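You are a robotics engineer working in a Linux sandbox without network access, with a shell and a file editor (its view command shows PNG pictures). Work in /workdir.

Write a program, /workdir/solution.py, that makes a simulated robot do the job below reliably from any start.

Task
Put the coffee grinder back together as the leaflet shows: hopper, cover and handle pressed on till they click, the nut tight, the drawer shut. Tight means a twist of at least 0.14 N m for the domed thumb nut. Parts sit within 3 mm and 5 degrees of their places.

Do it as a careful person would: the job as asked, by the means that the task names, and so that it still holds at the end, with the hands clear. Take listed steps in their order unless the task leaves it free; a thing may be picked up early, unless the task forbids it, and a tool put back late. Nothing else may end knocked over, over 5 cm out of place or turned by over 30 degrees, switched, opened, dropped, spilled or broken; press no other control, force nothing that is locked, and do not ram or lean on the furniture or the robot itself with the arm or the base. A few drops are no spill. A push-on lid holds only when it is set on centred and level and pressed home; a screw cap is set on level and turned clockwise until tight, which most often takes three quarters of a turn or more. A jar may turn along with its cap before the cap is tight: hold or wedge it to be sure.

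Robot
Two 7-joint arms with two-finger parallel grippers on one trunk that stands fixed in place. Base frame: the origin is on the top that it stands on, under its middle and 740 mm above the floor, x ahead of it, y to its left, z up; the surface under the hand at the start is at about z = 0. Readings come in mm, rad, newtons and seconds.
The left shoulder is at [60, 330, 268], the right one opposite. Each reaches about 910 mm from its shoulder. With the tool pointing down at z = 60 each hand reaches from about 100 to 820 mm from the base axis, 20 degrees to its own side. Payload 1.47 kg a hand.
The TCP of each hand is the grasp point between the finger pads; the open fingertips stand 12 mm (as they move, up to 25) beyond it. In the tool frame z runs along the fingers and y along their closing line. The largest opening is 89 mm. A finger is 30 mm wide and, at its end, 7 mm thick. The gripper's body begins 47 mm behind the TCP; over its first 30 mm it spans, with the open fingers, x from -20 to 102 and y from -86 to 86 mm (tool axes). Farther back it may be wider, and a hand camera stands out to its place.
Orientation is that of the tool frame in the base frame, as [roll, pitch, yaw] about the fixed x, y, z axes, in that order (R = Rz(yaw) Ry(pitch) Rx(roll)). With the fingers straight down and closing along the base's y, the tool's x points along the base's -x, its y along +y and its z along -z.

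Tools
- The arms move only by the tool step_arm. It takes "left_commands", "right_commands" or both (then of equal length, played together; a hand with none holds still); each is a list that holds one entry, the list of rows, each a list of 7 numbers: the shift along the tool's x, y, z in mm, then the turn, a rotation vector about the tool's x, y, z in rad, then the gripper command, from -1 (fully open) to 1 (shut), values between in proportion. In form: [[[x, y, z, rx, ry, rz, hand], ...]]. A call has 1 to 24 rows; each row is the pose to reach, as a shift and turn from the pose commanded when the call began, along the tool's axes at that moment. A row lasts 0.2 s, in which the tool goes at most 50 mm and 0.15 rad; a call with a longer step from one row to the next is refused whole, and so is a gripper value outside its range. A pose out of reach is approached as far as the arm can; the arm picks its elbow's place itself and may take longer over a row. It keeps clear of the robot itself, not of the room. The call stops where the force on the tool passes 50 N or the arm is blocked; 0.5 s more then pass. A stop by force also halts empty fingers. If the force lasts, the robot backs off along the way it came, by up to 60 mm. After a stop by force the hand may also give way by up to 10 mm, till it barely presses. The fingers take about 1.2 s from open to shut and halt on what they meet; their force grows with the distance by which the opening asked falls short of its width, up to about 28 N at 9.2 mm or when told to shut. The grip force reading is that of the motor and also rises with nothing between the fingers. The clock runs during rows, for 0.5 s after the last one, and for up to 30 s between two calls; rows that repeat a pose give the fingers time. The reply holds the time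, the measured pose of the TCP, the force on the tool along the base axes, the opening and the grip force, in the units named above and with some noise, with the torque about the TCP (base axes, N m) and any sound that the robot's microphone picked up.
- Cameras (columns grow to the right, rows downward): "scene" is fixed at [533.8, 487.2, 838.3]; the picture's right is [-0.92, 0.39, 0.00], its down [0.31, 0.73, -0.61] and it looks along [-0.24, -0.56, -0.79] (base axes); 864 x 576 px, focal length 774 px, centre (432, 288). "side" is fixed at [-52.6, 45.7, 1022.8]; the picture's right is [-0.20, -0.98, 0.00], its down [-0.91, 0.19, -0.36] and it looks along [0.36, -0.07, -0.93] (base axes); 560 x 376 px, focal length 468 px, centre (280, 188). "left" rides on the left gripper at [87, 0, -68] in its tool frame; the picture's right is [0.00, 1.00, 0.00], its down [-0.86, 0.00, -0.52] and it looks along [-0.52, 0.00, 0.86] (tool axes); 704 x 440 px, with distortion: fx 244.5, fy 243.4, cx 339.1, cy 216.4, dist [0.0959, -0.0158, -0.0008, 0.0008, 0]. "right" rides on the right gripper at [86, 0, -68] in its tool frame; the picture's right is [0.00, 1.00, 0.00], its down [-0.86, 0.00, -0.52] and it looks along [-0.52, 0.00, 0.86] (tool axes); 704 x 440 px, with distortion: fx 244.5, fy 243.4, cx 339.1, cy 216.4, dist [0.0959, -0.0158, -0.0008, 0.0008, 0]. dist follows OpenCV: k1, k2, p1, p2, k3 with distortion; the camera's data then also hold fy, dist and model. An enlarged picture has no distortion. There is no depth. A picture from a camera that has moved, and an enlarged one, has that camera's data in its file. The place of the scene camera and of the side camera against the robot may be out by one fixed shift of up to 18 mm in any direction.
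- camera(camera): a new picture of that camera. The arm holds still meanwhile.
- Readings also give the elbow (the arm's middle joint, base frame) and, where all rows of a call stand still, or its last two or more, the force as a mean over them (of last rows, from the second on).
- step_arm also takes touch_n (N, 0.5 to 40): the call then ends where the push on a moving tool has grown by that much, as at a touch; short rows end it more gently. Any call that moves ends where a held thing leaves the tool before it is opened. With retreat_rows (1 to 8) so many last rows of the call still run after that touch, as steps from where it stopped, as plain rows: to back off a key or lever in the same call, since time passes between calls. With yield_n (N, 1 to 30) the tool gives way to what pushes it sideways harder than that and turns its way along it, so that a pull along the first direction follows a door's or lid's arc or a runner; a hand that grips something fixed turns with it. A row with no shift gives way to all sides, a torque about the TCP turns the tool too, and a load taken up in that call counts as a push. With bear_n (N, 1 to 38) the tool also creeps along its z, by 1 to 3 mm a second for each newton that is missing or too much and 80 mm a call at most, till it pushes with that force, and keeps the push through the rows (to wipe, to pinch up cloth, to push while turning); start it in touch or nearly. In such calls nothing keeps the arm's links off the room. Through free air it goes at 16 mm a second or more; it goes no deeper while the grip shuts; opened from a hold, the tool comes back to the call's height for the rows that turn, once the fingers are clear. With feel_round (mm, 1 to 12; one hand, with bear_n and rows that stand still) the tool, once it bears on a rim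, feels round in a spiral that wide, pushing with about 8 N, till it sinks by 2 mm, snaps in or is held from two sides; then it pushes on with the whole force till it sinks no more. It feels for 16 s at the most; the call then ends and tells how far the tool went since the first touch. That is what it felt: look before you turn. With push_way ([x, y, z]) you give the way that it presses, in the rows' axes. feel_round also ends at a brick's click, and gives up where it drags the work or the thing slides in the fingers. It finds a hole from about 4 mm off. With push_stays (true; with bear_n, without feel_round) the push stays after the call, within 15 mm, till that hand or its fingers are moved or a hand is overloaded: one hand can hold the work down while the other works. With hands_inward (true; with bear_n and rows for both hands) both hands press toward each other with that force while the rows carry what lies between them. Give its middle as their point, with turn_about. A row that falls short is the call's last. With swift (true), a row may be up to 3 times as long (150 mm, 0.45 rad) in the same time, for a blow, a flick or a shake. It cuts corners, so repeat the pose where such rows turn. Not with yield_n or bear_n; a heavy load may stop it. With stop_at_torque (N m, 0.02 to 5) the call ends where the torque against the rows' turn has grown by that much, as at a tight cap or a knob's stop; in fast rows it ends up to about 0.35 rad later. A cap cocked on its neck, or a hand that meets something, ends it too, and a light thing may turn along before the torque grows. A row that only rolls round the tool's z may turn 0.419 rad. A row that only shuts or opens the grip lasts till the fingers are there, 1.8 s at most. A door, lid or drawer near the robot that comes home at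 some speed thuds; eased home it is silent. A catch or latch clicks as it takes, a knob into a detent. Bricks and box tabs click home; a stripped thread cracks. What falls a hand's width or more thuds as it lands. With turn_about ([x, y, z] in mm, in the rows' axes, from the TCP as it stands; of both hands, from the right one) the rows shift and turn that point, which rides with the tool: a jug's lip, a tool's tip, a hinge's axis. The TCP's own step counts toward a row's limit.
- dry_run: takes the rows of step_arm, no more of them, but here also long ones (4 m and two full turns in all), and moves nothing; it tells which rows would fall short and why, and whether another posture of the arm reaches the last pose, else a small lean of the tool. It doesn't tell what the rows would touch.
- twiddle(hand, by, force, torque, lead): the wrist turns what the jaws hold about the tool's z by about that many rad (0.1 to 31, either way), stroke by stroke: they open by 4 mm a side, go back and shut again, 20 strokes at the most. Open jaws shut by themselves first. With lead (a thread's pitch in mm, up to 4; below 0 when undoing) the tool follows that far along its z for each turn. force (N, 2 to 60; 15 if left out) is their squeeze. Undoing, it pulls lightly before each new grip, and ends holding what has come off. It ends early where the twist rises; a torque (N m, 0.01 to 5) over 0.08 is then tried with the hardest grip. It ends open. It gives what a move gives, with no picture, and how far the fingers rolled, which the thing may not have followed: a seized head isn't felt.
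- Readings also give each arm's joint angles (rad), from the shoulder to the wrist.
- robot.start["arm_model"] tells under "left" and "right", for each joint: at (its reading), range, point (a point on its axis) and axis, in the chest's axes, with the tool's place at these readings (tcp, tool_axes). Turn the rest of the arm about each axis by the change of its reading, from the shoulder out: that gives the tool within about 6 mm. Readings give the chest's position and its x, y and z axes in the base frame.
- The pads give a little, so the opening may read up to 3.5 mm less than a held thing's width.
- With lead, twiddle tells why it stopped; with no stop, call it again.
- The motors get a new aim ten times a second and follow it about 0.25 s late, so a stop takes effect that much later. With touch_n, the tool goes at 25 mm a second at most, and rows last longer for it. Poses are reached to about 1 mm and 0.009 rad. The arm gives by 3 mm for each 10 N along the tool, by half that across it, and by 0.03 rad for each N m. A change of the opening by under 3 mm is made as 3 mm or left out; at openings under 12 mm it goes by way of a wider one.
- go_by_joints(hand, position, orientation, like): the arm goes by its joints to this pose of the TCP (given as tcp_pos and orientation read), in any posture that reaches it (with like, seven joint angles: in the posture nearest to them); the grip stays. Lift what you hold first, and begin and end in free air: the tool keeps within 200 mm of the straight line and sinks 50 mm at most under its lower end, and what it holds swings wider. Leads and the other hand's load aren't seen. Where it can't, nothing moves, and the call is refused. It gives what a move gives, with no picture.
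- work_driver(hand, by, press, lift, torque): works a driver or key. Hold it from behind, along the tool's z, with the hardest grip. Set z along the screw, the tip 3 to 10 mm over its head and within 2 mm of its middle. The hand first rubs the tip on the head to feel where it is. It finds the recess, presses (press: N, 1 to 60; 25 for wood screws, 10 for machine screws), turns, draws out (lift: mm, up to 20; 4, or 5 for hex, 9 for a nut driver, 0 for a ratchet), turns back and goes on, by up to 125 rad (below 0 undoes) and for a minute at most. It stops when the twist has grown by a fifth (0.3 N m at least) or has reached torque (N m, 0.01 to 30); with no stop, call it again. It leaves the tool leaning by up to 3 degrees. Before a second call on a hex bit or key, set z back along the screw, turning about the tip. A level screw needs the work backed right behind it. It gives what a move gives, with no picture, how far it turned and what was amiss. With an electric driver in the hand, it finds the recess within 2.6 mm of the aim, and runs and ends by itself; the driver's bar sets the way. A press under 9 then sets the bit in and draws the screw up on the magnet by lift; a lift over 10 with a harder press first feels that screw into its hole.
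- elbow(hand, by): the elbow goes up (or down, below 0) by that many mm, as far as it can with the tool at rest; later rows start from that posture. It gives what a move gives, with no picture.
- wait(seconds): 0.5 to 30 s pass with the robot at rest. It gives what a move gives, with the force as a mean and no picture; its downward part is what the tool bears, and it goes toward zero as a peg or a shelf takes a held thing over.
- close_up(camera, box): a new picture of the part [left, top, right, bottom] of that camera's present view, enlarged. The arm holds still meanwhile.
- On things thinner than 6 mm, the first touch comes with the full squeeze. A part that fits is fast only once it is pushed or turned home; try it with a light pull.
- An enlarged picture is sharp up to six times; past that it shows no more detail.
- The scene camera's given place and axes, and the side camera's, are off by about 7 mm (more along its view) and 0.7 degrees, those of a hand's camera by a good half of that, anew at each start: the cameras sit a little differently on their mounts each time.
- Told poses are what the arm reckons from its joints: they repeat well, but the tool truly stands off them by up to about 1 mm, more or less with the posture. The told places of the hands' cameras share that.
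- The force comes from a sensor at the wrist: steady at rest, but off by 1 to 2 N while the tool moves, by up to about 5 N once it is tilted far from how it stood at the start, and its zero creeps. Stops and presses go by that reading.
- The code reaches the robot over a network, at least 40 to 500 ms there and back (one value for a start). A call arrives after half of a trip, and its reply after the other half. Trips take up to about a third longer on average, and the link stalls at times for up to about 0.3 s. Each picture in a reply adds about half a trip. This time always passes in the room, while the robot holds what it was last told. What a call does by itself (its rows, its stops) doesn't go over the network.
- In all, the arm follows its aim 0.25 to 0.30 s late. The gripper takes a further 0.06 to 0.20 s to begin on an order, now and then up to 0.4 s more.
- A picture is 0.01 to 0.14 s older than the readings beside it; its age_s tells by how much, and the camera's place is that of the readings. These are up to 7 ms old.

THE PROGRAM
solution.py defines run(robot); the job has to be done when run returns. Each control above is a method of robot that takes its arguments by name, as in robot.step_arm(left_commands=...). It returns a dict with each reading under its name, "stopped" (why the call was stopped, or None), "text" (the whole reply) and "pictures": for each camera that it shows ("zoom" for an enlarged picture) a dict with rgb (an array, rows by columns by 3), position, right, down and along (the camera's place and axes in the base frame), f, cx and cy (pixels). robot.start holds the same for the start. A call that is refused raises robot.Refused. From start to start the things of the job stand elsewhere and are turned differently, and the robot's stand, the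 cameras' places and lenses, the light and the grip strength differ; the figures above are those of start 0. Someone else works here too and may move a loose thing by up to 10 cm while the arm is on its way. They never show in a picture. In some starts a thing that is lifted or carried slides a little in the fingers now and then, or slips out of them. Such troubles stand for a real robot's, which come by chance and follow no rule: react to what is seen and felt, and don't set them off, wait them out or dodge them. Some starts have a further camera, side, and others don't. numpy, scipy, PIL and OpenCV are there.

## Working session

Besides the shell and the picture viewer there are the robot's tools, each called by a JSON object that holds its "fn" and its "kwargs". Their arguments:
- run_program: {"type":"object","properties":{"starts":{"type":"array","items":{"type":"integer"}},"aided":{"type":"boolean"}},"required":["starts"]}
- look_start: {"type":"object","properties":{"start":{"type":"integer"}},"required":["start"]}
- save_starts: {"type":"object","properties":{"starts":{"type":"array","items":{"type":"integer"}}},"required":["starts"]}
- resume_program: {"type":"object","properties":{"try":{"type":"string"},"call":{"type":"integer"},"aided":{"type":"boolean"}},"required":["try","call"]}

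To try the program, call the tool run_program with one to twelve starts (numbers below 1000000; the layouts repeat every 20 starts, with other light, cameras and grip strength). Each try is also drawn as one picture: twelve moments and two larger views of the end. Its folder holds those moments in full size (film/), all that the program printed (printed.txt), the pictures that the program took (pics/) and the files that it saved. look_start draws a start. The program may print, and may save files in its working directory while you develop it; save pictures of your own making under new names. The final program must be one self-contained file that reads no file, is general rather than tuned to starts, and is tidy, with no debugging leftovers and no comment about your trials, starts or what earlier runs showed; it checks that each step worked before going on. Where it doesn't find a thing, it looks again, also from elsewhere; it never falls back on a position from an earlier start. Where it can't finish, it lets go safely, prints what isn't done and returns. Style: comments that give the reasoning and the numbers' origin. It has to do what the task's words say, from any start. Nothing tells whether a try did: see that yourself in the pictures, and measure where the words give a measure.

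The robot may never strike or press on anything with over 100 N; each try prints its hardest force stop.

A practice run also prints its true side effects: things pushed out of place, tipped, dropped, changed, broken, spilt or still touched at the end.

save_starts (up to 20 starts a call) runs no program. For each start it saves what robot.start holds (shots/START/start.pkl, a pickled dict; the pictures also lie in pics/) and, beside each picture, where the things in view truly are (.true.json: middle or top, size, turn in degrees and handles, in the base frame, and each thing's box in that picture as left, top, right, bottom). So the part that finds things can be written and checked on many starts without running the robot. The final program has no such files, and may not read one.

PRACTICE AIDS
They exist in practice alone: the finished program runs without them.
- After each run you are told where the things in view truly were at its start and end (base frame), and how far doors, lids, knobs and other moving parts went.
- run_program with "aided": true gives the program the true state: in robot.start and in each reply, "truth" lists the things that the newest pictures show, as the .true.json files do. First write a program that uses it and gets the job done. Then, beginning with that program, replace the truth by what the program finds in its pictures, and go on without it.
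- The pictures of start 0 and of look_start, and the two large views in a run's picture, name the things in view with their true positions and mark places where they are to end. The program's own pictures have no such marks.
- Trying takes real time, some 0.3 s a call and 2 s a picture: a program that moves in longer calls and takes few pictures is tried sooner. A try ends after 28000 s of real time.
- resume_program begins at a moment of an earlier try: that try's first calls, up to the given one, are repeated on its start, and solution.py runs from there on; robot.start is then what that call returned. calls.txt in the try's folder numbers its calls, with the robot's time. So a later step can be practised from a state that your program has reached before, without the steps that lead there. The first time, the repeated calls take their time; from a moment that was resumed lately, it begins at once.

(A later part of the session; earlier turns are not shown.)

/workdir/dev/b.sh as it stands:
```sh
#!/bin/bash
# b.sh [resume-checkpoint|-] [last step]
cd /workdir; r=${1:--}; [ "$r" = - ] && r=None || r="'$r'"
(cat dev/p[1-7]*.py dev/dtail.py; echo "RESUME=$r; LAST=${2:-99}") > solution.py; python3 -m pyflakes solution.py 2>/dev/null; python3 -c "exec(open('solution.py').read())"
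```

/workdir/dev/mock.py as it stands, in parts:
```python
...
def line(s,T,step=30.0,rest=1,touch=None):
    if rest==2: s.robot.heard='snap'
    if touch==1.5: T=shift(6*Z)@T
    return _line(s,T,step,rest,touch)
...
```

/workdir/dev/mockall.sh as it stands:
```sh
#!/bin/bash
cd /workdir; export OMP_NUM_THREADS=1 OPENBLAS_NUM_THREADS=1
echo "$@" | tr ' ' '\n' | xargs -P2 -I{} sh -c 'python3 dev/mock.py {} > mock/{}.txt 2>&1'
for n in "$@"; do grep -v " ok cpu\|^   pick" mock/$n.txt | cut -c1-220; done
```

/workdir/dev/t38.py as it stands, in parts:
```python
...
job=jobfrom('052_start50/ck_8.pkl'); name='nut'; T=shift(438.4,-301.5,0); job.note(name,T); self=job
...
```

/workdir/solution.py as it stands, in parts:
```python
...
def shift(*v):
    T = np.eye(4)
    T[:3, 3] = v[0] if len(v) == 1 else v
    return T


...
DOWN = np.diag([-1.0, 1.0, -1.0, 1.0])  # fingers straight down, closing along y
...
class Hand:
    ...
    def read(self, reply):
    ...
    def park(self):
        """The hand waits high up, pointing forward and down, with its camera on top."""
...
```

{"fn": "run_program", "kwargs": {"starts": [29,1001,66,9,5,50], "aided": true}}

```text
start 29: the program ran to its end; ended at 35 s after 24 calls; force stops 0; side effects: none; picture: runs/059_start29/film.png
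truly, at the start (base frame, mm): grounds drawer middle [212.0, -352.0, 28.0], turned -136.0 degrees; burr ring middle [172.0, 152.0, 16.0], turned -123.0 degrees; burr spindle middle [425.0, -230.0, 86.0], turned -90.0 degrees; knurled collar middle [425.0, -300.0, 20.0], turned -90.0 degrees; fibre washer middle [365.0, -300.0, 20.0], turned -90.0 degrees; grinder crank middle [312.0, -240.0, 22.0], turned 178.0 degrees; bean hopper middle [337.0, 167.0, 22.0], turned 28.0 degrees; hopper cover middle [183.0, -144.0, 29.0], turned -176.0 degrees; domed thumb nut middle [352.0, -394.0, 10.0], turned -146.0 degrees; crank handle middle [152.0, -60.0, 17.0], turned 53.0 degrees; blue hand towel middle [158.0, -538.0, 585.0], its own corners [[285.0, -536.0, 433.0], [48.0, -539.0, 445.0], [23.0, -544.0, 456.0], [293.0, -546.0, 461.0]], 6% lying open; grinder housing middle [370.0, -105.0, 58.0], turned -90.0 degrees; coffee grinder leaflet middle [585.0, -256.0, 133.0], turned -88.0 degrees; coffee grinder work board middle [315.0, -105.0, 21.0], turned -90.0 degrees
truly, at the end (base frame, mm): grounds drawer middle [212.0, -352.0, 28.0], turned -136.0 degrees; burr ring middle [172.0, 152.0, 16.0], turned -123.0 degrees; burr spindle middle [425.0, -230.0, 86.0], turned -90.0 degrees; knurled collar middle [425.0, -300.0, 20.0], turned -90.0 degrees; fibre washer middle [365.0, -300.0, 20.0], turned -90.0 degrees; grinder crank middle [312.0, -240.0, 22.0], turned 178.0 degrees; bean hopper middle [337.0, 167.0, 22.0], turned 28.0 degrees; hopper cover middle [183.0, -144.0, 29.0], turned -176.0 degrees; domed thumb nut middle [352.0, -394.0, 10.0], turned -146.0 degrees; crank handle middle [152.0, -60.0, 17.0], turned 53.0 degrees; grinder housing middle [370.0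, -105.0, 58.0], turned -90.0 degrees; coffee grinder work board middle [315.0, -105.0, 21.0], turned -90.0 degrees; blue hand towel middle [158.0, -537.0, 585.0], its own corners [[285.0, -536.0, 433.0], [48.0, -528.0, 444.0], [23.0, -539.0, 456.0], [293.0, -546.0, 461.0]], 6% lying open
[8 11s]  random route right 5
[13 18s]  random route right 2
[15 21s]  random route right 3
[18 26s]  random route right 3
[21 30s]  random route right 3

end [ 499.9 -279.8  688.1] [-0.1  -0.56  0.16  1.78  0.01  0.82  0.08]

start 1001: the program ran to its end; ended at 32 s after 21 calls; force stops 0; side effects: none; picture: runs/059_start1001/film.png
truly, at the start (base frame, mm): grounds drawer middle [208.0, -316.0, 29.0], turned 177.0 degrees; burr ring middle [230.0, 183.0, 16.0], turned -176.0 degrees; burr spindle middle [425.0, -230.0, 86.0], turned -90.0 degrees; knurled collar middle [425.0, -300.0, 20.0], turned -90.0 degrees; fibre washer middle [365.0, -300.0, 20.0], turned -90.0 degrees; grinder crank middle [350.0, -332.0, 24.0], turned 124.0 degrees; bean hopper middle [202.0, -128.0, 32.0], turned -155.0 degrees; hopper cover middle [293.0, 65.0, 29.0], turned -90.0 degrees; domed thumb nut middle [432.0, -389.0, 10.0], turned 73.0 degrees; crank handle middle [175.0, 7.0, 27.0], turned 109.0 degrees; grinder housing middle [370.0, -105.0, 58.0], turned -90.0 degrees; coffee grinder work board middle [315.0, -105.0, 21.0], turned -90.0 degrees
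truly, at the end (base frame, mm): grounds drawer middle [208.0, -316.0, 29.0], turned 177.0 degrees; burr ring middle [230.0, 183.0, 16.0], turned -176.0 degrees; burr spindle middle [425.0, -230.0, 86.0], turned -90.0 degrees; knurled collar middle [425.0, -300.0, 20.0], turned -90.0 degrees; fibre washer middle [365.0, -300.0, 20.0], turned -90.0 degrees; grinder crank middle [350.0, -332.0, 24.0], turned 124.0 degrees; bean hopper middle [202.0, -128.0, 32.0], turned -155.0 degrees; hopper cover middle [293.0, 65.0, 29.0], turned -90.0 degrees; domed thumb nut middle [432.0, -389.0, 10.0], turned 73.0 degrees; crank handle middle [175.0, 7.0, 27.0], turned 109.0 degrees; grinder housing middle [370.0, -105.0, 58.0], turned -90.0 degrees; coffee grinder leaflet middle [588.0, -262.0, 133.0], turned -91.0 degrees; coffee grinder work board middle [315.0, -105.0, 21.0], turned -90.0 degrees
[6 9s]  random route right 4
[10 15s]  random route right 2
[12 18s]  random route right 3
[15 22s]  random route right 3
[18 27s]  random route right 3

end [ 500.3 -279.9  688. ] [-0.08 -0.56  0.14  1.78 -0.    0.81  0.09]

start 66: the program ran to its end; ended at 43 s after 25 calls; force stops 0; side effects: none; picture: runs/059_start66/film.png
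truly, at the start (base frame, mm): grounds drawer middle [256.0, -319.0, 29.0], turned 98.0 degrees; burr ring middle [173.0, 72.0, 26.0], turned 12.0 degrees; burr spindle middle [425.0, -230.0, 86.0], turned -90.0 degrees; knurled collar middle [425.0, -300.0, 20.0], turned -90.0 degrees; fibre washer middle [365.0, -300.0, 20.0], turned -90.0 degrees; grinder crank middle [397.0, -364.0, 12.0], turned -169.0 degrees; bean hopper middle [425.0, 26.0, 32.0], turned 165.0 degrees; hopper cover middle [293.0, 65.0, 29.0], turned -90.0 degrees; domed thumb nut middle [370.0, -230.0, 20.0], turned -90.0 degrees; crank handle middle [236.0, 163.0, 17.0], turned 17.0 degrees; grinder housing middle [370.0, -105.0, 58.0], turned -90.0 degrees; coffee grinder work board middle [315.0, -105.0, 21.0], turned -90.0 degrees; coffee grinder leaflet middle [586.0, -257.0, 133.0], turned -91.0 degrees
truly, at the end (base frame, mm): grounds drawer middle [256.0, -319.0, 29.0], turned 98.0 degrees; burr ring middle [173.0, 72.0, 26.0], turned 12.0 degrees; burr spindle middle [425.0, -230.0, 86.0], turned -90.0 degrees; knurled collar middle [425.0, -300.0, 20.0], turned -90.0 degrees; fibre washer middle [365.0, -300.0, 20.0], turned -90.0 degrees; grinder crank middle [397.0, -364.0, 12.0], turned -169.0 degrees; bean hopper middle [425.0, 26.0, 32.0], turned 165.0 degrees; hopper cover middle [293.0, 65.0, 29.0], turned -90.0 degrees; domed thumb nut middle [370.0, -230.0, 20.0], turned -90.0 degrees; crank handle middle [236.0, 163.0, 17.0], turned 17.0 degrees; grinder housing middle [370.0, -105.0, 58.0], turned -90.0 degrees; coffee grinder leaflet middle [586.0, -257.0, 133.0], turned -91.0 degrees; coffee grinder work board middle [315.0, -105.0, 21.0], turned -90.0 degrees
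[6 11s]  random route right 8
[14 26s]  random route right 2
[16 29s]  random route right 3
[19 34s]  random route right 3
[22 38s]  random route right 3

end [ 499.  -279.6  687.4] [-0.09 -0.56  0.15  1.78  0.01  0.82  0.08]

start 9: the program ran to its end; ended at 51 s after 30 calls; force stops 0; side effects: none; picture: runs/059_start9/film.png
truly, at the start (base frame, mm): grounds drawer middle [212.0, -352.0, 28.0], turned -136.0 degrees; burr ring middle [172.0, 152.0, 16.0], turned -123.0 degrees; burr spindle middle [425.0, -230.0, 86.0], turned -90.0 degrees; knurled collar middle [425.0, -300.0, 20.0], turned -90.0 degrees; fibre washer middle [365.0, -300.0, 20.0], turned -90.0 degrees; grinder crank middle [312.0, -240.0, 22.0], turned 178.0 degrees; bean hopper middle [337.0, 167.0, 22.0], turned 28.0 degrees; hopper cover middle [183.0, -144.0, 29.0], turned -176.0 degrees; domed thumb nut middle [352.0, -394.0, 10.0], turned -146.0 degrees; crank handle middle [152.0, -60.0, 17.0], turned 53.0 degrees; grinder housing middle [370.0, -105.0, 58.0], turned -90.0 degrees; blue hand towel middle [158.0, -537.0, 585.0], its own corners [[285.0, -536.0, 433.0], [48.0, -530.0, 444.0], [23.0, -539.0, 456.0], [293.0, -546.0, 461.0]], 6% lying open; coffee grinder work board middle [315.0, -105.0, 21.0], turned -90.0 degrees; coffee grinder leaflet middle [585.0, -256.0, 133.0], turned -88.0 degrees
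truly, at the end (base frame, mm): grounds drawer middle [212.0, -352.0, 28.0], turned -136.0 degrees; burr ring middle [172.0, 152.0, 16.0], turned -123.0 degrees; burr spindle middle [425.0, -230.0, 86.0], turned -90.0 degrees; knurled collar middle [425.0, -300.0, 20.0], turned -90.0 degrees; fibre washer middle [365.0, -300.0, 20.0], turned -90.0 degrees; grinder crank middle [312.0, -240.0, 22.0], turned 178.0 degrees; bean hopper middle [337.0, 167.0, 22.0], turned 28.0 degrees; hopper cover middle [183.0, -144.0, 29.0], turned -176.0 degrees; domed thumb nut middle [352.0, -394.0, 10.0], turned -146.0 degrees; crank handle middle [152.0, -60.0, 17.0], turned 53.0 degrees; grinder housing middle [370.0, -105.0, 58.0], turned -90.0 degrees; coffee grinder leaflet middle [585.0, -256.0, 133.0], turned -88.0 degrees; coffee grinder work board middle [315.0, -105.0, 21.0], turned -90.0 degrees; jar carrier work board middle [500.0, -5.0, 1022.0], turned -90.0 degrees; blue hand towel middle [158.0, -537.0, 585.0], its own corners [[285.0, -536.0, 433.0], [48.0, -529.0, 444.0], [23.0, -540.0, 456.0], [293.0, -546.0, 461.0]], 6% lying open
[7 11s]  random route right 12
[15 26s]   swing off right 20 [-0.97 -0.6  -0.93  2.14  1.3   0.43  0.37] [-1.05 -0.54 -0.89  2.13  1.38  0.49  0.34] [ 30.   435.85  76.72] [ 30.   434.75  69.64]
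[19 31s]  random route right 2
[21 35s]  random route right 3
[24 40s]  random route right 3
[27 45s]  random route right 3

end [ 500.7 -279.4  687.9] [-0.09 -0.56  0.15  1.78  0.01  0.81  0.08]

start 5: the program ran to its end; ended at 45 s after 31 calls; force stops 0; side effects: none; picture: runs/059_start5/film.png
truly, at the start (base frame, mm): grounds drawer middle [229.0, -83.0, 29.0], turned 94.0 degrees; burr ring middle [307.0, 210.0, 16.0], turned -54.0 degrees; burr spindle middle [475.0, -180.0, 86.0], turned -90.0 degrees; knurled collar middle [475.0, -250.0, 20.0], turned -90.0 degrees; fibre washer middle [415.0, -250.0, 20.0], turned -90.0 degrees; grinder crank middle [373.0, -245.0, 30.0], turned 43.0 degrees; bean hopper middle [486.0, 88.0, 32.0], turned 23.0 degrees; hopper cover middle [280.0, 81.0, 29.0], turned -180.0 degrees; domed thumb nut middle [429.0, -333.0, 10.0], turned -153.0 degrees; crank handle middle [424.0, 217.0, 17.0], turned 49.0 degrees; blue hand towel middle [208.0, -487.0, 585.0], its own corners [[335.0, -486.0, 433.0], [100.0, -479.0, 443.0], [70.0, -503.0, 455.0], [343.0, -496.0, 461.0]], 7% lying open; grinder housing middle [420.0, -55.0, 58.0], turned -90.0 degrees; coffee grinder work board middle [365.0, -55.0, 21.0], turned -90.0 degrees; coffee grinder leaflet middle [635.0, -218.0, 133.0], turned -91.0 degrees
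truly, at the end (base frame, mm): grounds drawer middle [229.0, -83.0, 29.0], turned 94.0 degrees; burr ring middle [307.0, 210.0, 16.0], turned -54.0 degrees; burr spindle middle [475.0, -180.0, 86.0], turned -90.0 degrees; knurled collar middle [475.0, -250.0, 20.0], turned -90.0 degrees; fibre washer middle [415.0, -250.0, 20.0], turned -90.0 degrees; grinder crank middle [373.0, -245.0, 30.0], turned 43.0 degrees; bean hopper middle [486.0, 88.0, 32.0], turned 23.0 degrees; hopper cover middle [280.0, 81.0, 29.0], turned -180.0 degrees; domed thumb nut middle [429.0, -333.0, 10.0], turned -153.0 degrees; crank handle middle [424.0, 217.0, 17.0], turned 49.0 degrees; grinder housing middle [420.0, -55.0, 58.0], turned -90.0 degrees; blue hand towel middle [208.0, -487.0, 585.0], its own corners [[335.0, -486.0, 433.0], [100.0, -479.0, 443.0], [70.0, -503.0, 455.0], [343.0, -496.0, 461.0]], 7% lying open; coffee grinder leaflet middle [635.0, -218.0, 133.0], turned -91.0 degrees; coffee grinder work board middle [365.0, -55.0, 21.0], turned -90.0 degrees
[6 9s]  random route right 12
[18 26s]  random route right 2
[20 28s]  random route right 3
[23 33s]  random route right 3
[26 37s]  random route right 5

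end [ 499.2 -279.1  687.9] [-0.08 -0.56  0.15  1.78 -0.01  0.82  0.09]

start 50: the program ran to its end; ended at 47 s after 33 calls; force stops 0; side effects: none; picture: runs/059_start50/film.png
truly, at the start (base frame, mm): grounds drawer middle [279.0, -308.0, 27.0], turned 50.0 degrees; burr ring middle [217.0, -71.0, 26.0], turned 1.0 degrees; burr spindle middle [475.0, -180.0, 86.0], turned -90.0 degrees; knurled collar middle [475.0, -250.0, 20.0], turned -90.0 degrees; fibre washer middle [415.0, -250.0, 20.0], turned -90.0 degrees; grinder crank middle [394.0, -149.0, 22.0], turned 10.0 degrees; bean hopper middle [522.0, 113.0, 30.0], turned -130.0 degrees; hopper cover middle [274.0, 47.0, 29.0], turned 81.0 degrees; domed thumb nut middle [439.0, -303.0, 10.0], turned 36.0 degrees; crank handle middle [327.0, 225.0, 17.0], turned 42.0 degrees; blue hand towel middle [208.0, -487.0, 585.0], its own corners [[335.0, -486.0, 433.0], [98.0, -479.0, 444.0], [73.0, -490.0, 456.0], [343.0, -497.0, 461.0]], 6% lying open; grinder housing middle [420.0, -55.0, 58.0], turned -90.0 degrees; coffee grinder work board middle [365.0, -55.0, 21.0], turned -90.0 degrees; coffee grinder leaflet middle [628.0, -218.0, 133.0], turned -90.0 degrees
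truly, at the end (base frame, mm): grounds drawer middle [279.0, -308.0, 27.0], turned 50.0 degrees; burr ring middle [217.0, -71.0, 26.0], turned 1.0 degrees; burr spindle middle [475.0, -180.0, 86.0], turned -90.0 degrees; knurled collar middle [475.0, -250.0, 20.0], turned -90.0 degrees; fibre washer middle [415.0, -250.0, 20.0], turned -90.0 degrees; grinder crank middle [394.0, -149.0, 22.0], turned 10.0 degrees; bean hopper middle [522.0, 113.0, 30.0], turned -130.0 degrees; hopper cover middle [274.0, 47.0, 29.0], turned 81.0 degrees; domed thumb nut middle [439.0, -303.0, 10.0], turned 36.0 degrees; crank handle middle [327.0, 225.0, 17.0], turned 42.0 degrees; grinder housing middle [420.0, -55.0, 58.0], turned -90.0 degrees; blue hand towel middle [208.0, -487.0, 585.0], its own corners [[335.0, -486.0, 433.0], [98.0, -479.0, 444.0], [73.0, -490.0, 456.0], [343.0, -497.0, 461.0]], 6% lying open; coffee grinder work board middle [365.0, -55.0, 21.0], turned -90.0 degrees
[8 11s]  random route right 14
[14 20s]   swing off right 30 [-0.07 -1.1  -0.85  1.53 -0.9   2.24 -2.2 ] [-0.16 -1.01 -0.92  1.55 -0.83  2.15 -2.26] [ 30.   409.39 138.57] [ 22.44 409.3  136.67]
[22 30s]  random route right 2
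[24 33s]  random route right 3
[27 38s]  random route right 3
[30 42s]  random route right 3

end [ 500.5 -279.5  687.1] [-0.1  -0.56  0.15  1.77  0.01  0.82  0.08]
```

```bash
cd /workdir; dev/b.sh -; time timeout 570 dev/mockall.sh 1 9 10 6 12 15 2>&1 | tail -60
```

```text
real	9m30.005s
user	0m0.012s
sys	0m0.000s
```

```bash
cd /workdir; ps aux | grep mock | head; for n in 1 9 10 6 12 15; do echo == $n; ls -la mock/$n.txt; tail -30 mock/$n.txt | cut -c1-200; done; cat dev/mock.py
```

```text
agent     6393  0.0  0.0   4320  2656 ?        S    23:55   0:00 grep mock
== 1
-rw-r--r-- 1 agent agent 1292 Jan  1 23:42 mock/1.txt
=== layout 1 [ 370. -105.] missing set() right [320.7, -391.0, 357.2]
   rows beyond my IK limits right 6 7 line <module> [-0.43 -0.72  0.15  2.17  0.1   1.68  2.84]
   random route right 2 0s travel
   pick hopper left lean 0.50 cost 3.9 gap 19 w 3.1
   put down [110.   154.99   0.  ] yaw -90.00 tilt 0.00
   pick drawer left lean 0.00 cost 6.0 gap 20 w 3.7
   put down [ 199.86 -187.6    10.  ] yaw -30.00 tilt 0.00
   pick drawer left lean 0.00 cost 0.9 gap 85 w 69
 drawer ok cpu 24 calls 88
   pick ring left lean 0.20 cost 3.3 gap 68 w 52.2
 burr ring ok cpu 7 calls 23
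   pick spindle left lean 0.00 cost 0.5 gap 24 w 7.9
 spindle ok cpu 8 calls 23
   pick hopper left lean 0.50 cost 3.0 gap 19 w 3.1
 hopper ok cpu 7 calls 46
   pick cover left lean 0.00 cost 0.6 gap 41 w 25
 cover ok cpu 11 calls 59
   pick collar left lean 0.20 cost 2.3 gap 46 w 29.7
 collar ok cpu 6 calls 32
   pick washer left lean 0.00 cost 3.5 gap 38 w 22.1
 washer ok cpu 5 calls 38
   pick crank left lean 0.40 cost 3.4 gap 36 w 20.2
 crank ok cpu 5 calls 34
   pick nut left lean 0.80 cost 6.4 gap 38 w 21.6
 nut ok cpu 8 calls 69
   pick handle left lean 0.00 cost 0.7 gap 45 w 29
   random route left 5 3s travel
   random route left 5 1s travel
 handle ok cpu 16 calls 53
 last check ok cpu 0 calls 2
== 9
-rw-r--r-- 1 agent agent 1466 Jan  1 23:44 mock/9.txt
   pick cover left lean 0.00 cost 0.7 gap 41 w 25
   put down [250.  55.  10.] yaw -120.00 tilt 0.00
   pick drawer left lean 0.60 cost 9.1 gap 20 w 4.3
   put down [372.6   85.14  10.  ] yaw -60.00 tilt 0.00
   pick drawer left lean 0.00 cost 0.9 gap 85 w 69
 drawer ok cpu 44 calls 87
   pick ring left lean 0.40 cost 3.4 gap 68 w 52.2
 burr ring ok cpu 7 calls 23
   pick spindle left lean 0.00 cost 0.5 gap 24 w 7.9
 spindle ok cpu 8 calls 23
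   pick hopper left lean 0.50 cost 3.1 gap 19 w 3.1
 hopper ok cpu 8 calls 45
   pick cover left lean 0.00 cost 0.7 gap 41 w 25
 cover ok cpu 12 calls 58
   pick collar left lean 0.20 cost 2.3 gap 46 w 29.7
 collar ok cpu 7 calls 33
   pick washer left lean 0.00 cost 2.8 gap 38 w 22.1
 washer ok cpu 6 calls 36
   pick crank left lean 0.00 cost 1.7 gap 36 w 20.2
 crank ok cpu 6 calls 38
   pick nut left lean 0.40 cost 3.6 gap 38 w 21.6
   rows beyond my IK limits right 1 1 hold_crank fit_nut [ 0.94 -0.8  -1.51  1.68  2.33 -1.53 -0.51]
   rows beyond my IK limits right 2 2 hold_crank fit_nut [ 0.94 -0.8  -1.51  1.68  2.33 -1.53 -0.51]
   random route right None 75s travel
 nut FAILED NoRoom there is no free way for the arm ['fit_nut', 'hold_crank', 'travel', 'go_to']
   pick handle left lean 0.00 cost 1.2 gap 45 w 29
   random route left 6 3s travel
   random route left 5 1s travel
 handle ok cpu 20 calls 53
 last check ok cpu 0 calls 3
== 10
-rw-r--r-- 1 agent agent 1312 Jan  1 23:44 mock/10.txt
=== layout 10 [420. -55.] missing set() right [400.1, -353.4, 289.1]
   rows beyond my IK limits right 9 9 line <module> [-0.94 -0.64  0.67  2.29  0.38  1.39  2.7 ]
   random route right 5 1s travel
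   pick cover left lean 0.00 cost 0.7 gap 41 w 25
   put down [320. 105.  10.] yaw 120.00 tilt 0.00
   pick ring left lean 0.00 cost 1.1 gap 68 w 52.2
   put down [180.  85.   0.] yaw 30.00 tilt 0.00
   pick drawer left lean 0.20 cost 1.6 gap 85 w 69
   put down [ 245.2 -215.    10. ] yaw 0.00 tilt 0.00
   pick drawer left lean 0.00 cost 0.8 gap 85 w 69
 drawer ok cpu 30 calls 109
   pick ring left lean 0.00 cost 1.4 gap 68 w 52.2
 burr ring ok cpu 8 calls 23
   pick spindle left lean 0.00 cost 0.5 gap 24 w 7.9
 spindle ok cpu 8 calls 23
   pick hopper left lean 0.50 cost 3.1 gap 19 w 3.1
 hopper ok cpu 7 calls 43
   pick cover left lean 0.00 cost 0.6 gap 41 w 25
 cover ok cpu 12 calls 58
   pick collar left lean 0.00 cost 1.9 gap 46 w 29.7
 collar ok cpu 7 calls 34
   pick washer left lean 0.00 cost 2.5 gap 38 w 22.1
 washer ok cpu 6 calls 35
   pick crank left lean 0.00 cost 4.5 gap 36 w 20.2
 crank ok cpu 5 calls 33
   pick nut left lean 0.15 cost 4.5 gap 38 w 21.6
 nut ok cpu 8 calls 67
   pick handle left lean 0.00 cost 0.7 gap 45 w 29
 handle ok cpu 15 calls 45
 last check ok cpu 0 calls 2
== 6
-rw-r--r-- 1 agent agent 1311 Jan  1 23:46 mock/6.txt
   random route right 5 0s travel
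   pick drawer left lean 0.00 cost 0.8 gap 85 w 69
 drawer ok cpu 16 calls 41
   pick ring left lean 0.00 cost 1.2 gap 68 w 52.2
 burr ring ok cpu 9 calls 23
   pick spindle left lean 0.00 cost 0.5 gap 24 w 7.9
 spindle ok cpu 8 calls 23
   pick hopper left lean 0.50 cost 3.6 gap 19 w 3.1
 hopper ok cpu 9 calls 48
   pick cover left lean 0.00 cost 0.6 gap 41 w 25
 cover ok cpu 12 calls 58
   pick collar left lean 0.20 cost 2.3 gap 46 w 29.7
 collar ok cpu 7 calls 31
   pick washer left lean 0.00 cost 2.8 gap 38 w 22.1
 washer ok cpu 7 calls 37
   pick crank left lean 0.20 cost 9.0 gap 22 w 5.8
   put down [250.   72.1  10. ] yaw -90.00 tilt 0.00
   pick crank left lean 0.00 cost 0.7 gap 36 w 20.2
 crank ok cpu 13 calls 56
   pick nut left lean 0.20 cost 3.5 gap 38 w 21.6
   random route left 4 3s travel
   random route left 3 2s travel
 nut ok cpu 27 calls 69
   pick handle left lean 0.20 cost 1.4 gap 45 w 29
   random route left 3 0s travel
   random route left 5 1s travel
   random route left 6 1s travel
 handle ok cpu 21 calls 59
   random route left 5 0s travel
 last check ok cpu 1 calls 5
== 12
-rw-r--r-- 1 agent agent 1239 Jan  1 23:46 mock/12.txt
   rows beyond my IK limits right 8 8 line <module> [-0.89 -0.81  0.7   2.22  0.48  1.6   2.79]
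   random route right 4 0s travel
   pick drawer left lean 0.00 cost 1.5 gap 85 w 69
 drawer ok cpu 16 calls 41
   pick ring left lean 0.00 cost 1.9 gap 68 w 52.2
 burr ring ok cpu 9 calls 23
   pick spindle left lean 0.00 cost 0.5 gap 24 w 7.9
 spindle ok cpu 10 calls 23
   pick hopper left lean 0.50 cost 2.9 gap 19 w 3.1
 hopper ok cpu 8 calls 43
   pick cover left lean 0.00 cost 0.7 gap 41 w 25
 cover ok cpu 12 calls 58
   pick collar left lean 0.00 cost 1.3 gap 46 w 29.7
 collar ok cpu 8 calls 30
   pick washer left lean 0.00 cost 2.5 gap 38 w 22.1
 washer ok cpu 7 calls 36
   pick crank left lean 0.00 cost 2.7 gap 36 w 20.2
 crank ok cpu 6 calls 38
   random route left 3 1s travel
   random route left 3 0s travel
   random route left 3 0s travel
   random route left 5 1s travel
   pick nut left lean 0.60 cost 4.6 gap 38 w 21.6
   random route left 5 1s travel
   random route left 6 1s travel
 nut ok cpu 44 calls 78
   pick handle left lean 0.40 cost 2.1 gap 45 w 29
   random route left 3 0s travel
 handle ok cpu 17 calls 50
 last check ok cpu 0 calls 2
== 15
-rw-r--r-- 1 agent agent 798 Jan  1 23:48 mock/15.txt
=== layout 15 [420. -55.] missing set() right [197.8, -589.3, 342.8]
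   pick ring left lean 0.00 cost 1.4 gap 68 w 52.2
   put down [180.  85.   0.] yaw 120.00 tilt 0.00
   pick drawer left lean 0.00 cost 0.8 gap 85 w 69
 drawer ok cpu 41 calls 66
   pick ring left lean 0.00 cost 1.4 gap 68 w 52.2
 burr ring ok cpu 10 calls 23
   pick spindle left lean 0.00 cost 0.5 gap 24 w 7.9
 spindle ok cpu 9 calls 23
   pick hopper left lean 0.50 cost 3.2 gap 19 w 3.1
 hopper ok cpu 9 calls 42
   pick cover left lean 0.00 cost 0.6 gap 41 w 25
 cover ok cpu 13 calls 58
   pick collar left lean 0.00 cost 1.9 gap 46 w 29.7
 collar ok cpu 8 calls 30
   pick washer left lean 0.00 cost 2.5 gap 38 w 22.1
 washer ok cpu 7 calls 35
   pick crank left lean 0.20 cost 2.4 gap 36 w 20.2
 crank ok cpu 7 calls 41
"""planning test with a perfect robot: mock.py layout..."""
exec(open('/workdir/dev/dv.py').read())
import traceback
TRUE={'grounds drawer':'drawer','burr ring':'ring','burr spindle':'spindle','knurled collar':'collar','fibre washer':'washer','grinder crank':'crank','bean hopper':'hopper','hopper cover':'cover','domed thumb nut':'nut','crank handle':'handle','grinder housing':'housing'}
CK={0:'034_start0',2:'038_start2',1:'040_start21',7:'040_start27',10:'040_start30',11:'040_start31',16:'040_start36'}
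def truth(n):
    out={}
    for f in glob.glob(f'/workdir/shots/{n}/pics/*.true.json'):
        for t in json.load(open(f))['things']:
            if t['name'] in TRUE: out[TRUE[t['name']]]=t
    H=shift(*out['housing']['centre'][:2],10); P={'housing':H}
    for k,t in out.items():
        if k=='housing': continue
        sh=PARTS[k].shape; c=np.array(t['centre']); yaw=math.radians(t['yaw']+(90 if k=='drawer' else 0)); tl=math.radians(t.get('tilt',0))
        q=c[:2]-H[:2,3]; b=np.r_[q-Room.BOARD.hi[:2],Room.BOARD.lo[:2]-q]; way=(X,Y,-X,-Y)[b.argmax()]
        if k=='crank': tl=0
        P[k]=shift(c)@turn(tl*np.cross(Z,way))@turn(yaw*Z)@shift(-sh.middle)
        if tl==0:
            for g in (0,10,16,18):
                if abs(P[k][2,3]-g)<1.1: P[k][2,3]=g
    if n in CK:
        d=pickle.load(open('/workdir/runs/'+CK[n]+'/ck_0.pkl','rb'))
        for k in ('crank','ring','hopper','drawer','cover'):
            if k in d['things'] and (k not in out or out[k].get('tilt',0)>3): P[k]=d['things'][k][1]
    return P
class Robot:
    class Refused(Exception): pass
    def __init__(s,start):
        s.start=start; s.n=0; s.width=0; s.heard=None; s.len=0
        s.ch={h:Chain(start,h) for h in('left','right')}; s.q={h:np.array(start[h+'_joint angles']) for h in s.ch}
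        s.T={h:shift(start[h+'_tcp_pos']) for h in s.ch}; s.gap={h:88.7 for h in s.ch}
        for h in s.ch: s.T[h][:3,:3]=Rotation.from_euler('xyz',start[h+'_orientation']).as_matrix()
    def reply(s,stopped=None):
        r=dict(stopped=stopped,heard=s.heard); s.heard=None; s.n+=1
        for h in s.ch: r.update({h+'_tcp_pos':s.T[h][:3,3].copy(),h+'_orientation':Rotation.from_matrix(s.T[h][:3,:3]).as_euler('xyz'),h+'_joint angles':s.q[h].copy(),h+'_finger_gap':s.gap[h],h+'_ft_force':[0,0,0]})
        return r
    def step_arm(s,left_commands=None,right_commands=None,touch_n=None,yield_n=None):
        h='left' if left_commands else 'right'; rows=(left_commands or right_commands)[0]; T0=s.T[h]; bad=0
        for r in rows:
            s.T[h]=T0@shift(r[:3])@turn(r[3:6]); q=s.ch[h].solve(s.T[h],s.q[h])
            if q is None: bad+=1
            else: s.q[h]=q
        if bad: print('   rows beyond my IK limits',h,bad,len(rows),sys._getframe(3).f_code.co_name,sys._getframe(4).f_code.co_name,s.q[h])
        s.gap[h]=max((1-rows[-1][6])/2*WIDEST,s.width)
        if yield_n and s.gap[h]<40: s.heard='snap'
        return s.reply('touch' if touch_n==1.5 else None)
    def go_by_joints(s,hand,position,orientation,like):
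        s.len+=np.abs(np.array(like)-s.q[hand]).max()
        s.q[hand]=np.array(like); s.T[hand]=shift(position); s.T[hand][:3,:3]=Rotation.from_euler('xyz',orientation).as_matrix(); return s.reply()
    def wait(s,seconds): return s.reply()
    def twiddle(s,**k): return s.reply('torque asked for')
class M(Job):
    def locate(s,name):
        T=s.truth[name]; sh=PARTS[name].shape; s.note(name,T)
        v=s.hand.look_round(apply(T,sh.middle),sh.radius+22,165+sh.radius,3,0.5,s.room.others(name))
        if len(v)<3: print('   only',len(v),'views of',name)
    def pick(s,name,grip):
        print(f'   pick {name} {s.hand.side} lean {grip.lean:.2f} cost {grip.cost:.1f} gap {grip.gap:.0f} w {grip.width}'); s.robot.width=grip.width; super().pick(name,grip)
    def check_load(s): pass
    def calibrate(s): print('   calibrate',s.hand.side,len(s.hand.look_round(apply(s.pose('housing'),HOUSING.middle),90,240,6,steep=0.5)))
    def seen_in_hand(s,h): return Match(h,.4)
    def put_down(s,goal): s.goal=goal; print('   put down',desc(goal)); super().put_down(goal)
    def feed(s,start,end,*a,**k):
        s.hand.line(start@inv(s.hand.load[1])); s.hand.line(end@inv(s.hand.load[1])); s.goal=end
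    def release(s,seated=False):
        s.truth[s.held[0]]=s.home('crank') if seated and s.held[0]=='crank' else s.goal; s.robot.width=0; super().release(seated)
    def see_spindle(s): super().see_spindle(); s.note('spindle',s.home('spindle'))
    def shut_drawer(s): s.truth['drawer']=s.home('drawer'); super().shut_drawer()
    def press(s,name,gap,tools,step,clicks):
        s.robot.heard=None; s.pressing=True; super().press(name,gap,tools,step,clicks); s.pressing=False
    def tighten(s): super().tighten(); s.truth['nut']=s.home('nut')
    def enter_drawer(s):
        try: super().enter_drawer()
        except Trouble as e: raise
fit=lambda shape,T,views,*a,**k: Match(T,0.4,100)
Hand.look=lambda s,p,h: 1
_line=Hand.line
def line(s,T,step=30.0,rest=1,touch=None):
    if rest==2: s.robot.heard='snap'
    if touch==1.5: T=shift(6*Z)@T
    return _line(s,T,step,rest,touch)
Hand.line=line
_rr=Hand.random_route
def rr(s,*a):
    t=time.process_time(); r=_rr(s,*a); print('   random route',s.side,r and len(r),f'{time.process_time()-t:.0f}s',sys._getframe(2).f_code.co_name); return r
Hand.random_route=rr
for n in map(int,sys.argv[1:]):
    start=pickle.load(open(f'/workdir/shots/{n}/start.pkl','rb')); P=truth(n)
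    print('=== layout',n,P['housing'][:2,3],'missing',set(PARTS)-set(P),'right',start['right_tcp_pos'],flush=True)
    job=M(Robot(start)); job.truth=P; job.set_bench(P['housing'])
    P['spindle']=job.room.bench@shift(55,-125,0)@CRANK_WAY
    for k in PARTS:
        if k not in P: P[k]=job.room.bench@shift(-20,200-30*len(P),0)
        job.note(k,P[k])
    if job.helper.T[1,3]>-480:
        if job.helper.T[2,3]<500: job.helper.line(shift(280,-280,560)@DOWN,40)
        job.helper.park()
    for name,step in job.steps()[1:]:
        t=time.process_time(); n0=job.robot.n
        try: step(); print(f' {name} ok cpu {time.process_time()-t:.0f} calls {job.robot.n-n0}',flush=True)
        except Exception as e:
            print(f' {name} FAILED {type(e).__name__} {e}',[f.name for f in traceback.extract_tb(e.__traceback__)][1:],flush=True)
            k={'burr ring':'ring'}.get(name,name); job.held=job.hand.load=None; job.robot.width=0; job.holding_crank=False
            if k in PARTS: P[k]=job.home(k); job.note(k,P[k])
            job.room.clicks={'hopper':1,'cover':2,'handle':3}.get(k,job.room.clicks)
```

```bash
cd /workdir; python3 - <<'EOF'
s=open('dev/mock.py').read()
s=s.replace("""        if job.helper.T[2,3]<500: job.helper.line(shift(280,-280,560)@DOWN,40)
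        job.helper.park()
""","""        if job.helper.T[2,3]<500: job.helper.line(shift(280,-280,560)@DOWN,40)
    job.helper.park()
""")
open('dev/mock.py','w').write(s)
EOF
dev/b.sh -; tail -2 solution.py
```

```text
hook(Hand,'swing_to',after=_swing)
RESUME=None; LAST=99
```

{"fn": "run_program", "kwargs": {"starts": [1001,57,58,59], "aided": true}}

```text
start 1001: the program ran to its end; ended at 1686 s after 944 calls; force stops 0; side effects: none; picture: runs/060_start1001/film.png
truly, at the start (base frame, mm): grounds drawer middle [208.0, -316.0, 29.0], turned 177.0 degrees; burr ring middle [230.0, 183.0, 16.0], turned -176.0 degrees; burr spindle middle [425.0, -230.0, 86.0], turned -90.0 degrees; knurled collar middle [425.0, -300.0, 20.0], turned -90.0 degrees; fibre washer middle [365.0, -300.0, 20.0], turned -90.0 degrees; grinder crank middle [350.0, -332.0, 24.0], turned 124.0 degrees; bean hopper middle [202.0, -128.0, 32.0], turned -155.0 degrees; hopper cover middle [293.0, 65.0, 29.0], turned -90.0 degrees; domed thumb nut middle [432.0, -389.0, 10.0], turned 73.0 degrees; crank handle middle [175.0, 7.0, 27.0], turned 109.0 degrees; grinder housing middle [370.0, -105.0, 58.0], turned -90.0 degrees; coffee grinder work board middle [315.0, -105.0, 21.0], turned -90.0 degrees
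truly, at the end (base frame, mm): grounds drawer middle [354.0, -104.0, 39.0], turned -90.0 degrees; burr ring middle [371.0, -105.0, 99.0], turned -177.0 degrees; burr spindle middle [372.0, -105.0, 139.0], turned -106.0 degrees; knurled collar middle [372.0, -105.0, 182.0], turned -76.0 degrees; fibre washer middle [371.0, -106.0, 189.0], turned 11.0 degrees; grinder crank middle [371.0, -143.0, 202.0], turned -91.0 degrees; bean hopper middle [371.0, -105.0, 127.0], turned -66.0 degrees; hopper cover middle [371.0, -105.0, 160.0], turned -105.0 degrees; domed thumb nut middle [372.0, -106.0, 214.0], turned 77.0 degrees; crank handle middle [371.0, -182.0, 215.0], turned 93.0 degrees; grinder housing middle [371.0, -105.0, 58.0], turned -90.0 degrees; coffee grinder work board middle [315.0, -105.0, 21.0], turned -90.0 degrees
FINISHED

start 57: the program ran to its end; ended at 1940 s after 1007 calls; force stops 0; side effects: none; picture: runs/060_start57/film.png
truly, at the start (base frame, mm): grounds drawer middle [252.0, -94.0, 29.0], turned 165.0 degrees; burr ring middle [372.0, 226.0, 16.0], turned 150.0 degrees; burr spindle middle [475.0, -180.0, 86.0], turned -90.0 degrees; knurled collar middle [475.0, -250.0, 20.0], turned -90.0 degrees; fibre washer middle [415.0, -250.0, 20.0], turned -90.0 degrees; grinder crank middle [394.0, -271.0, 22.0], turned -180.0 degrees; bean hopper middle [519.0, 177.0, 27.0], turned -17.0 degrees; hopper cover middle [367.0, 72.0, 29.0], turned 94.0 degrees; domed thumb nut middle [487.0, -314.0, 10.0], turned 94.0 degrees; crank handle middle [282.0, 234.0, 17.0], turned -90.0 degrees; grinder housing middle [420.0, -55.0, 58.0], turned -90.0 degrees; coffee grinder work board middle [365.0, -55.0, 21.0],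 turned -90.0 degrees; coffee grinder leaflet middle [637.0, -176.0, 133.0], turned -89.0 degrees
truly, at the end (base frame, mm): grounds drawer middle [403.0, -57.0, 39.0], turned -90.0 degrees; burr ring middle [420.0, -57.0, 99.0], turned -152.0 degrees; burr spindle middle [421.0, -56.0, 139.0], turned -105.0 degrees; knurled collar middle [420.0, -57.0, 182.0], turned -142.0 degrees; fibre washer middle [421.0, -57.0, 189.0], turned -44.0 degrees; grinder crank middle [420.0, -94.0, 202.0], turned -90.0 degrees; bean hopper middle [420.0, -56.0, 127.0], turned -169.0 degrees; hopper cover middle [420.0, -56.0, 160.0], turned -73.0 degrees; domed thumb nut middle [421.0, -57.0, 214.0], turned -107.0 degrees; crank handle middle [420.0, -133.0, 215.0], turned -95.0 degrees; grinder housing middle [420.0, -56.0, 58.0], turned -90.0 degrees; coffee grinder work board middle [365.0, -55.0, 21.0], turned -90.0 degrees
[151] Trying again: the ring is no longer where it was
FINISHED

start 58: the program ran to its end; ended at 2008 s after 1101 calls; force stops 0; side effects: none; picture: runs/060_start58/film.png
truly, at the start (base frame, mm): grounds drawer middle [243.0, -253.0, 29.0], turned 52.0 degrees; burr ring middle [293.0, 32.0, 26.0], turned -114.0 degrees; burr spindle middle [475.0, -180.0, 86.0], turned -90.0 degrees; knurled collar middle [475.0, -250.0, 20.0], turned -90.0 degrees; fibre washer middle [415.0, -250.0, 20.0], turned -90.0 degrees; grinder crank middle [394.0, -311.0, 18.0], turned -39.0 degrees; bean hopper middle [415.0, 96.0, 32.0], turned -179.0 degrees; hopper cover middle [274.0, -83.0, 29.0], turned -138.0 degrees; domed thumb nut middle [475.0, -329.0, 10.0], turned -103.0 degrees; crank handle middle [414.0, 195.0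, 17.0], turned -42.0 degrees; blue hand towel middle [208.0, -487.0, 585.0], its own corners [[335.0, -486.0, 433.0], [98.0, -479.0, 444.0], [73.0, -490.0, 456.0], [343.0, -497.0, 461.0]], 6% lying open; grinder housing middle [420.0, -55.0, 58.0], turned -90.0 degrees; coffee grinder leaflet middle [637.0, -109.0, 133.0], turned -91.0 degrees; coffee grinder work board middle [365.0, -55.0, 21.0], turned -90.0 degrees
truly, at the end (base frame, mm): grounds drawer middle [403.0, -56.0, 39.0], turned -90.0 degrees; burr ring middle [420.0, -57.0, 99.0], turned -98.0 degrees; burr spindle middle [420.0, -57.0, 139.0], turned -105.0 degrees; knurled collar middle [420.0, -57.0, 182.0], turned -44.0 degrees; fibre washer middle [421.0, -57.0, 189.0], turned -45.0 degrees; grinder crank middle [420.0, -94.0, 202.0], turned -90.0 degrees; bean hopper middle [420.0, -56.0, 127.0], turned -164.0 degrees; hopper cover middle [420.0, -56.0, 160.0], turned -138.0 degrees; domed thumb nut middle [420.0, -57.0, 214.0], turned 19.0 degrees; crank handle middle [420.0, -133.0, 215.0], turned -75.0 degrees; blue hand towel middle [208.0, -487.0, 585.0], its own corners [[335.0, -486.0, 433.0], [98.0, -479.0, 444.0], [73.0, -490.0, 456.0], [343.0, -497.0, 461.0]], 6% lying open; grinder housing middle [420.0, -56.0, 58.0], turned -90.0 degrees; coffee grinder work board middle [365.0, -55.0, 21.0], turned -90.0 degrees
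[772] Trying again: the crank does not sit in its place
FINISHED

start 59: the program ran to its end; ended at 1788 s after 957 calls; force stops 0; side effects: none; picture: runs/060_start59/film.png
truly, at the start (base frame, mm): grounds drawer middle [292.0, -242.0, 29.0], turned -124.0 degrees; burr ring middle [305.0, 77.0, 26.0], turned -173.0 degrees; burr spindle middle [475.0, -180.0, 86.0], turned -90.0 degrees; knurled collar middle [475.0, -250.0, 20.0], turned -90.0 degrees; fibre washer middle [415.0, -250.0, 20.0], turned -90.0 degrees; grinder crank middle [406.0, -278.0, 22.0], turned 112.0 degrees; bean hopper middle [506.0, 120.0, 32.0], turned -45.0 degrees; hopper cover middle [346.0, 194.0, 26.0], turned -96.0 degrees; domed thumb nut middle [474.0, -332.0, 10.0], turned 34.0 degrees; crank handle middle [235.0, -77.0, 27.0], turned 142.0 degrees; blue hand towel middle [208.0, -487.0, 585.0], its own corners [[335.0, -486.0, 433.0], [98.0, -480.0, 444.0], [72.0, -492.0, 455.0], [343.0, -496.0, 461.0]], 6% lying open; grinder housing middle [420.0, -55.0, 58.0], turned -90.0 degrees; coffee grinder work board middle [365.0, -55.0, 21.0], turned -90.0 degrees
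truly, at the end (base frame, mm): grounds drawer middle [404.0, -56.0, 39.0], turned -90.0 degrees; burr ring middle [421.0, -56.0, 99.0], turned -168.0 degrees; burr spindle middle [421.0, -56.0, 139.0], turned -105.0 degrees; knurled collar middle [421.0, -56.0, 182.0], turned -44.0 degrees; fibre washer middle [421.0, -56.0, 189.0], turned -134.0 degrees; grinder crank middle [421.0, -94.0, 202.0], turned -90.0 degrees; bean hopper middle [421.0, -56.0, 127.0], turned -91.0 degrees; hopper cover middle [421.0, -56.0, 160.0], turned -49.0 degrees; domed thumb nut middle [421.0, -57.0, 214.0], turned 162.0 degrees; crank handle middle [421.0, -133.0, 215.0], turned 140.0 degrees; blue hand towel middle [208.0, -487.0, 585.0], its own corners [[335.0, -486.0, 433.0], [98.0, -480.0, 444.0], [72.0, -492.0, 455.0], [343.0, -496.0, 461.0]], 6% lying open; grinder housing middle [421.0, -56.0, 58.0], turned -90.0 degrees; coffee grinder work board middle [365.0, -55.0, 21.0], turned -90.0 degrees
[208] Trying again: the ring is no longer where it was
FINISHED
```

```bash
cd /workdir; for s in 1001 57 58 59; do echo == $s; grep -n "STOP\|REFUSED\|swing off\|HEARD\|twiddle\|Trying" runs/060_start$s/log.txt | cut -c1-230; done
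```

```text
== 1001
49:[163 286s] REFUSED go_by_joints it found no way there; nothing moved
115:[395 675s] HEARD snap
117:[396 676s] STOP step_arm stopped in row 4 (left hand): the held thing left the tool; the commanded pose is now the measured one
154:[508 848s] HEARD snap
235:[805 1368s] twiddle 21.118 7 [371.6, -104.0, 233.8] [-0.4, 0.4, -1.1] [-0.04, -0.07, 0.03] 32.9 -2.752 R [0.5, 0.1, -1.0] 
237:[809 1432s] twiddle 15.708 6 [370.6, -104.4, 233.1] [-0.5, 0.4, -0.8] [-0.04, -0.07, 0.04] 32.9 -2.754 R [0.4, -0.3, -0.6] 
239:[815 1472s] STOP twiddle it turns too hard, or the strokes slip, at about 0.19 N m
240:[815 1472s] twiddle 3.194 4 [371.7, -105.6, 234.0] [-0.9, 0.4, -0.9] [-0.03, -0.13, 0.03] 32.9 -0.281 R [0.5, -0.1, -0.8] 
242:[821 1489s] STOP twiddle the twist at the wrist rose to the torque asked for
243:[821 1489s] twiddle 0.279 2 [371.4, -105.9, 234.7] [-0.8, 0.2, -1.0] [0.0, -0.12, 0.03] 32.9 -0.627 R [0.6, -0.2, -0.8] 
267:[920 1654s] HEARD snap
== 57
44:[151 318s] Trying again: the ring is no longer where it was
100:[331 640s] HEARD snap
137:[443 825s] HEARD snap
237:[817 1526s] twiddle 20.944 7 [420.5, -55.8, 232.5] [-0.1, -0.6, 0.0] [0.11, -0.06, 0.02] 32.8 -2.74 R [0.6, 0.2, 0.1] 
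239:[823 1591s] twiddle 15.708 6 [419.6, -56.7, 231.2] [-0.3, -0.6, -0.2] [0.08, -0.08, -0.01] 32.8 -2.73 R [0.6, 0.3, 0.4] 
241:[829 1633s] STOP twiddle the twist at the wrist rose to the torque asked for
242:[829 1633s] twiddle 3.194 4 [420.9, -58.4, 229.8] [0.0, -0.9, -0.5] [0.14, -0.04, -0.01] 32.8 -0.368 R [0.3, -0.1, 0.1] 
244:[835 1653s] STOP twiddle the twist at the wrist rose to the torque asked for
245:[835 1653s] twiddle 0.471 2 [419.9, -56.8, 230.1] [-0.5, -1.1, -0.3] [0.16, -0.12, 0.0] 33.6 0.091 R [0.4, 0.0, 0.1] 
268:[932 1811s] HEARD snap
== 58
116:[409 737s] HEARD snap
153:[524 921s] HEARD snap
221:[772 1305s] Trying again: the crank does not sit in its place
261:[943 1649s] twiddle 20.944 7 [420.8, -56.7, 232.3] [-0.2, 0.5, -0.3] [-0.04, -0.01, -0.05] 33.6 -2.738 R [0.0, -0.6, -0.3] 
263:[946 1710s] twiddle 15.708 6 [419.5, -57.1, 230.5] [-0.2, 0.5, -0.5] [-0.02, -0.02, -0.05] 32.7 -2.742 R [-0.2, -0.2, -0.4] 
265:[952 1751s] STOP twiddle it turns too hard, or the strokes slip, at about 0.19 N m
266:[952 1751s] twiddle 3.194 4 [420.8, -57.7, 230.0] [-0.1, 0.3, -0.3] [0.0, 0.01, -0.04] 32.7 -0.264 R [-0.1, -0.4, -0.3] 
268:[955 1767s] STOP twiddle the twist at the wrist rose to the torque asked for
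269:[955 1767s] twiddle 0.559 2 [419.7, -56.6, 229.8] [-0.2, 0.5, -0.2] [-0.04, -0.01, -0.04] 32.7 0.093 R [-0.4, -0.4, -0.3] 
290:[1042 1914s] HEARD snap
== 59
62:[208 384s] Trying again: the ring is no longer where it was
113:[380 693s] HEARD snap
157:[537 939s] HEARD snap
233:[830 1482s] twiddle 20.944 7 [420.8, -56.5, 233.1] [-0.1, -0.5, -1.1] [0.08, -0.03, -0.01] 34.0 -2.724 R [-0.2, -0.3, 0.3] 
235:[836 1546s] twiddle 15.708 6 [420.9, -57.7, 232.1] [-0.3, -0.1, -1.0] [0.02, -0.06, 0.0] 33.6 -2.728 R [0.1, -0.2, 0.4] 
237:[842 1588s] STOP twiddle it turns too hard, or the strokes slip, at about 0.18 N m
238:[842 1588s] twiddle 3.194 4 [421.5, -57.6, 231.1] [-0.6, -0.4, -0.9] [0.06, -0.11, -0.01] 32.8 -0.25 R [0.1, -0.1, 0.5] 
240:[848 1607s] STOP twiddle the twist at the wrist rose to the torque asked for
241:[848 1607s] twiddle 0.297 2 [420.4, -56.7, 231.2] [-0.6, 0.0, -1.1] [-0.01, -0.1, -0.01] 32.8 -0.778 R [-0.2, 0.0, 0.1] 
263:[938 1761s] HEARD snap
```

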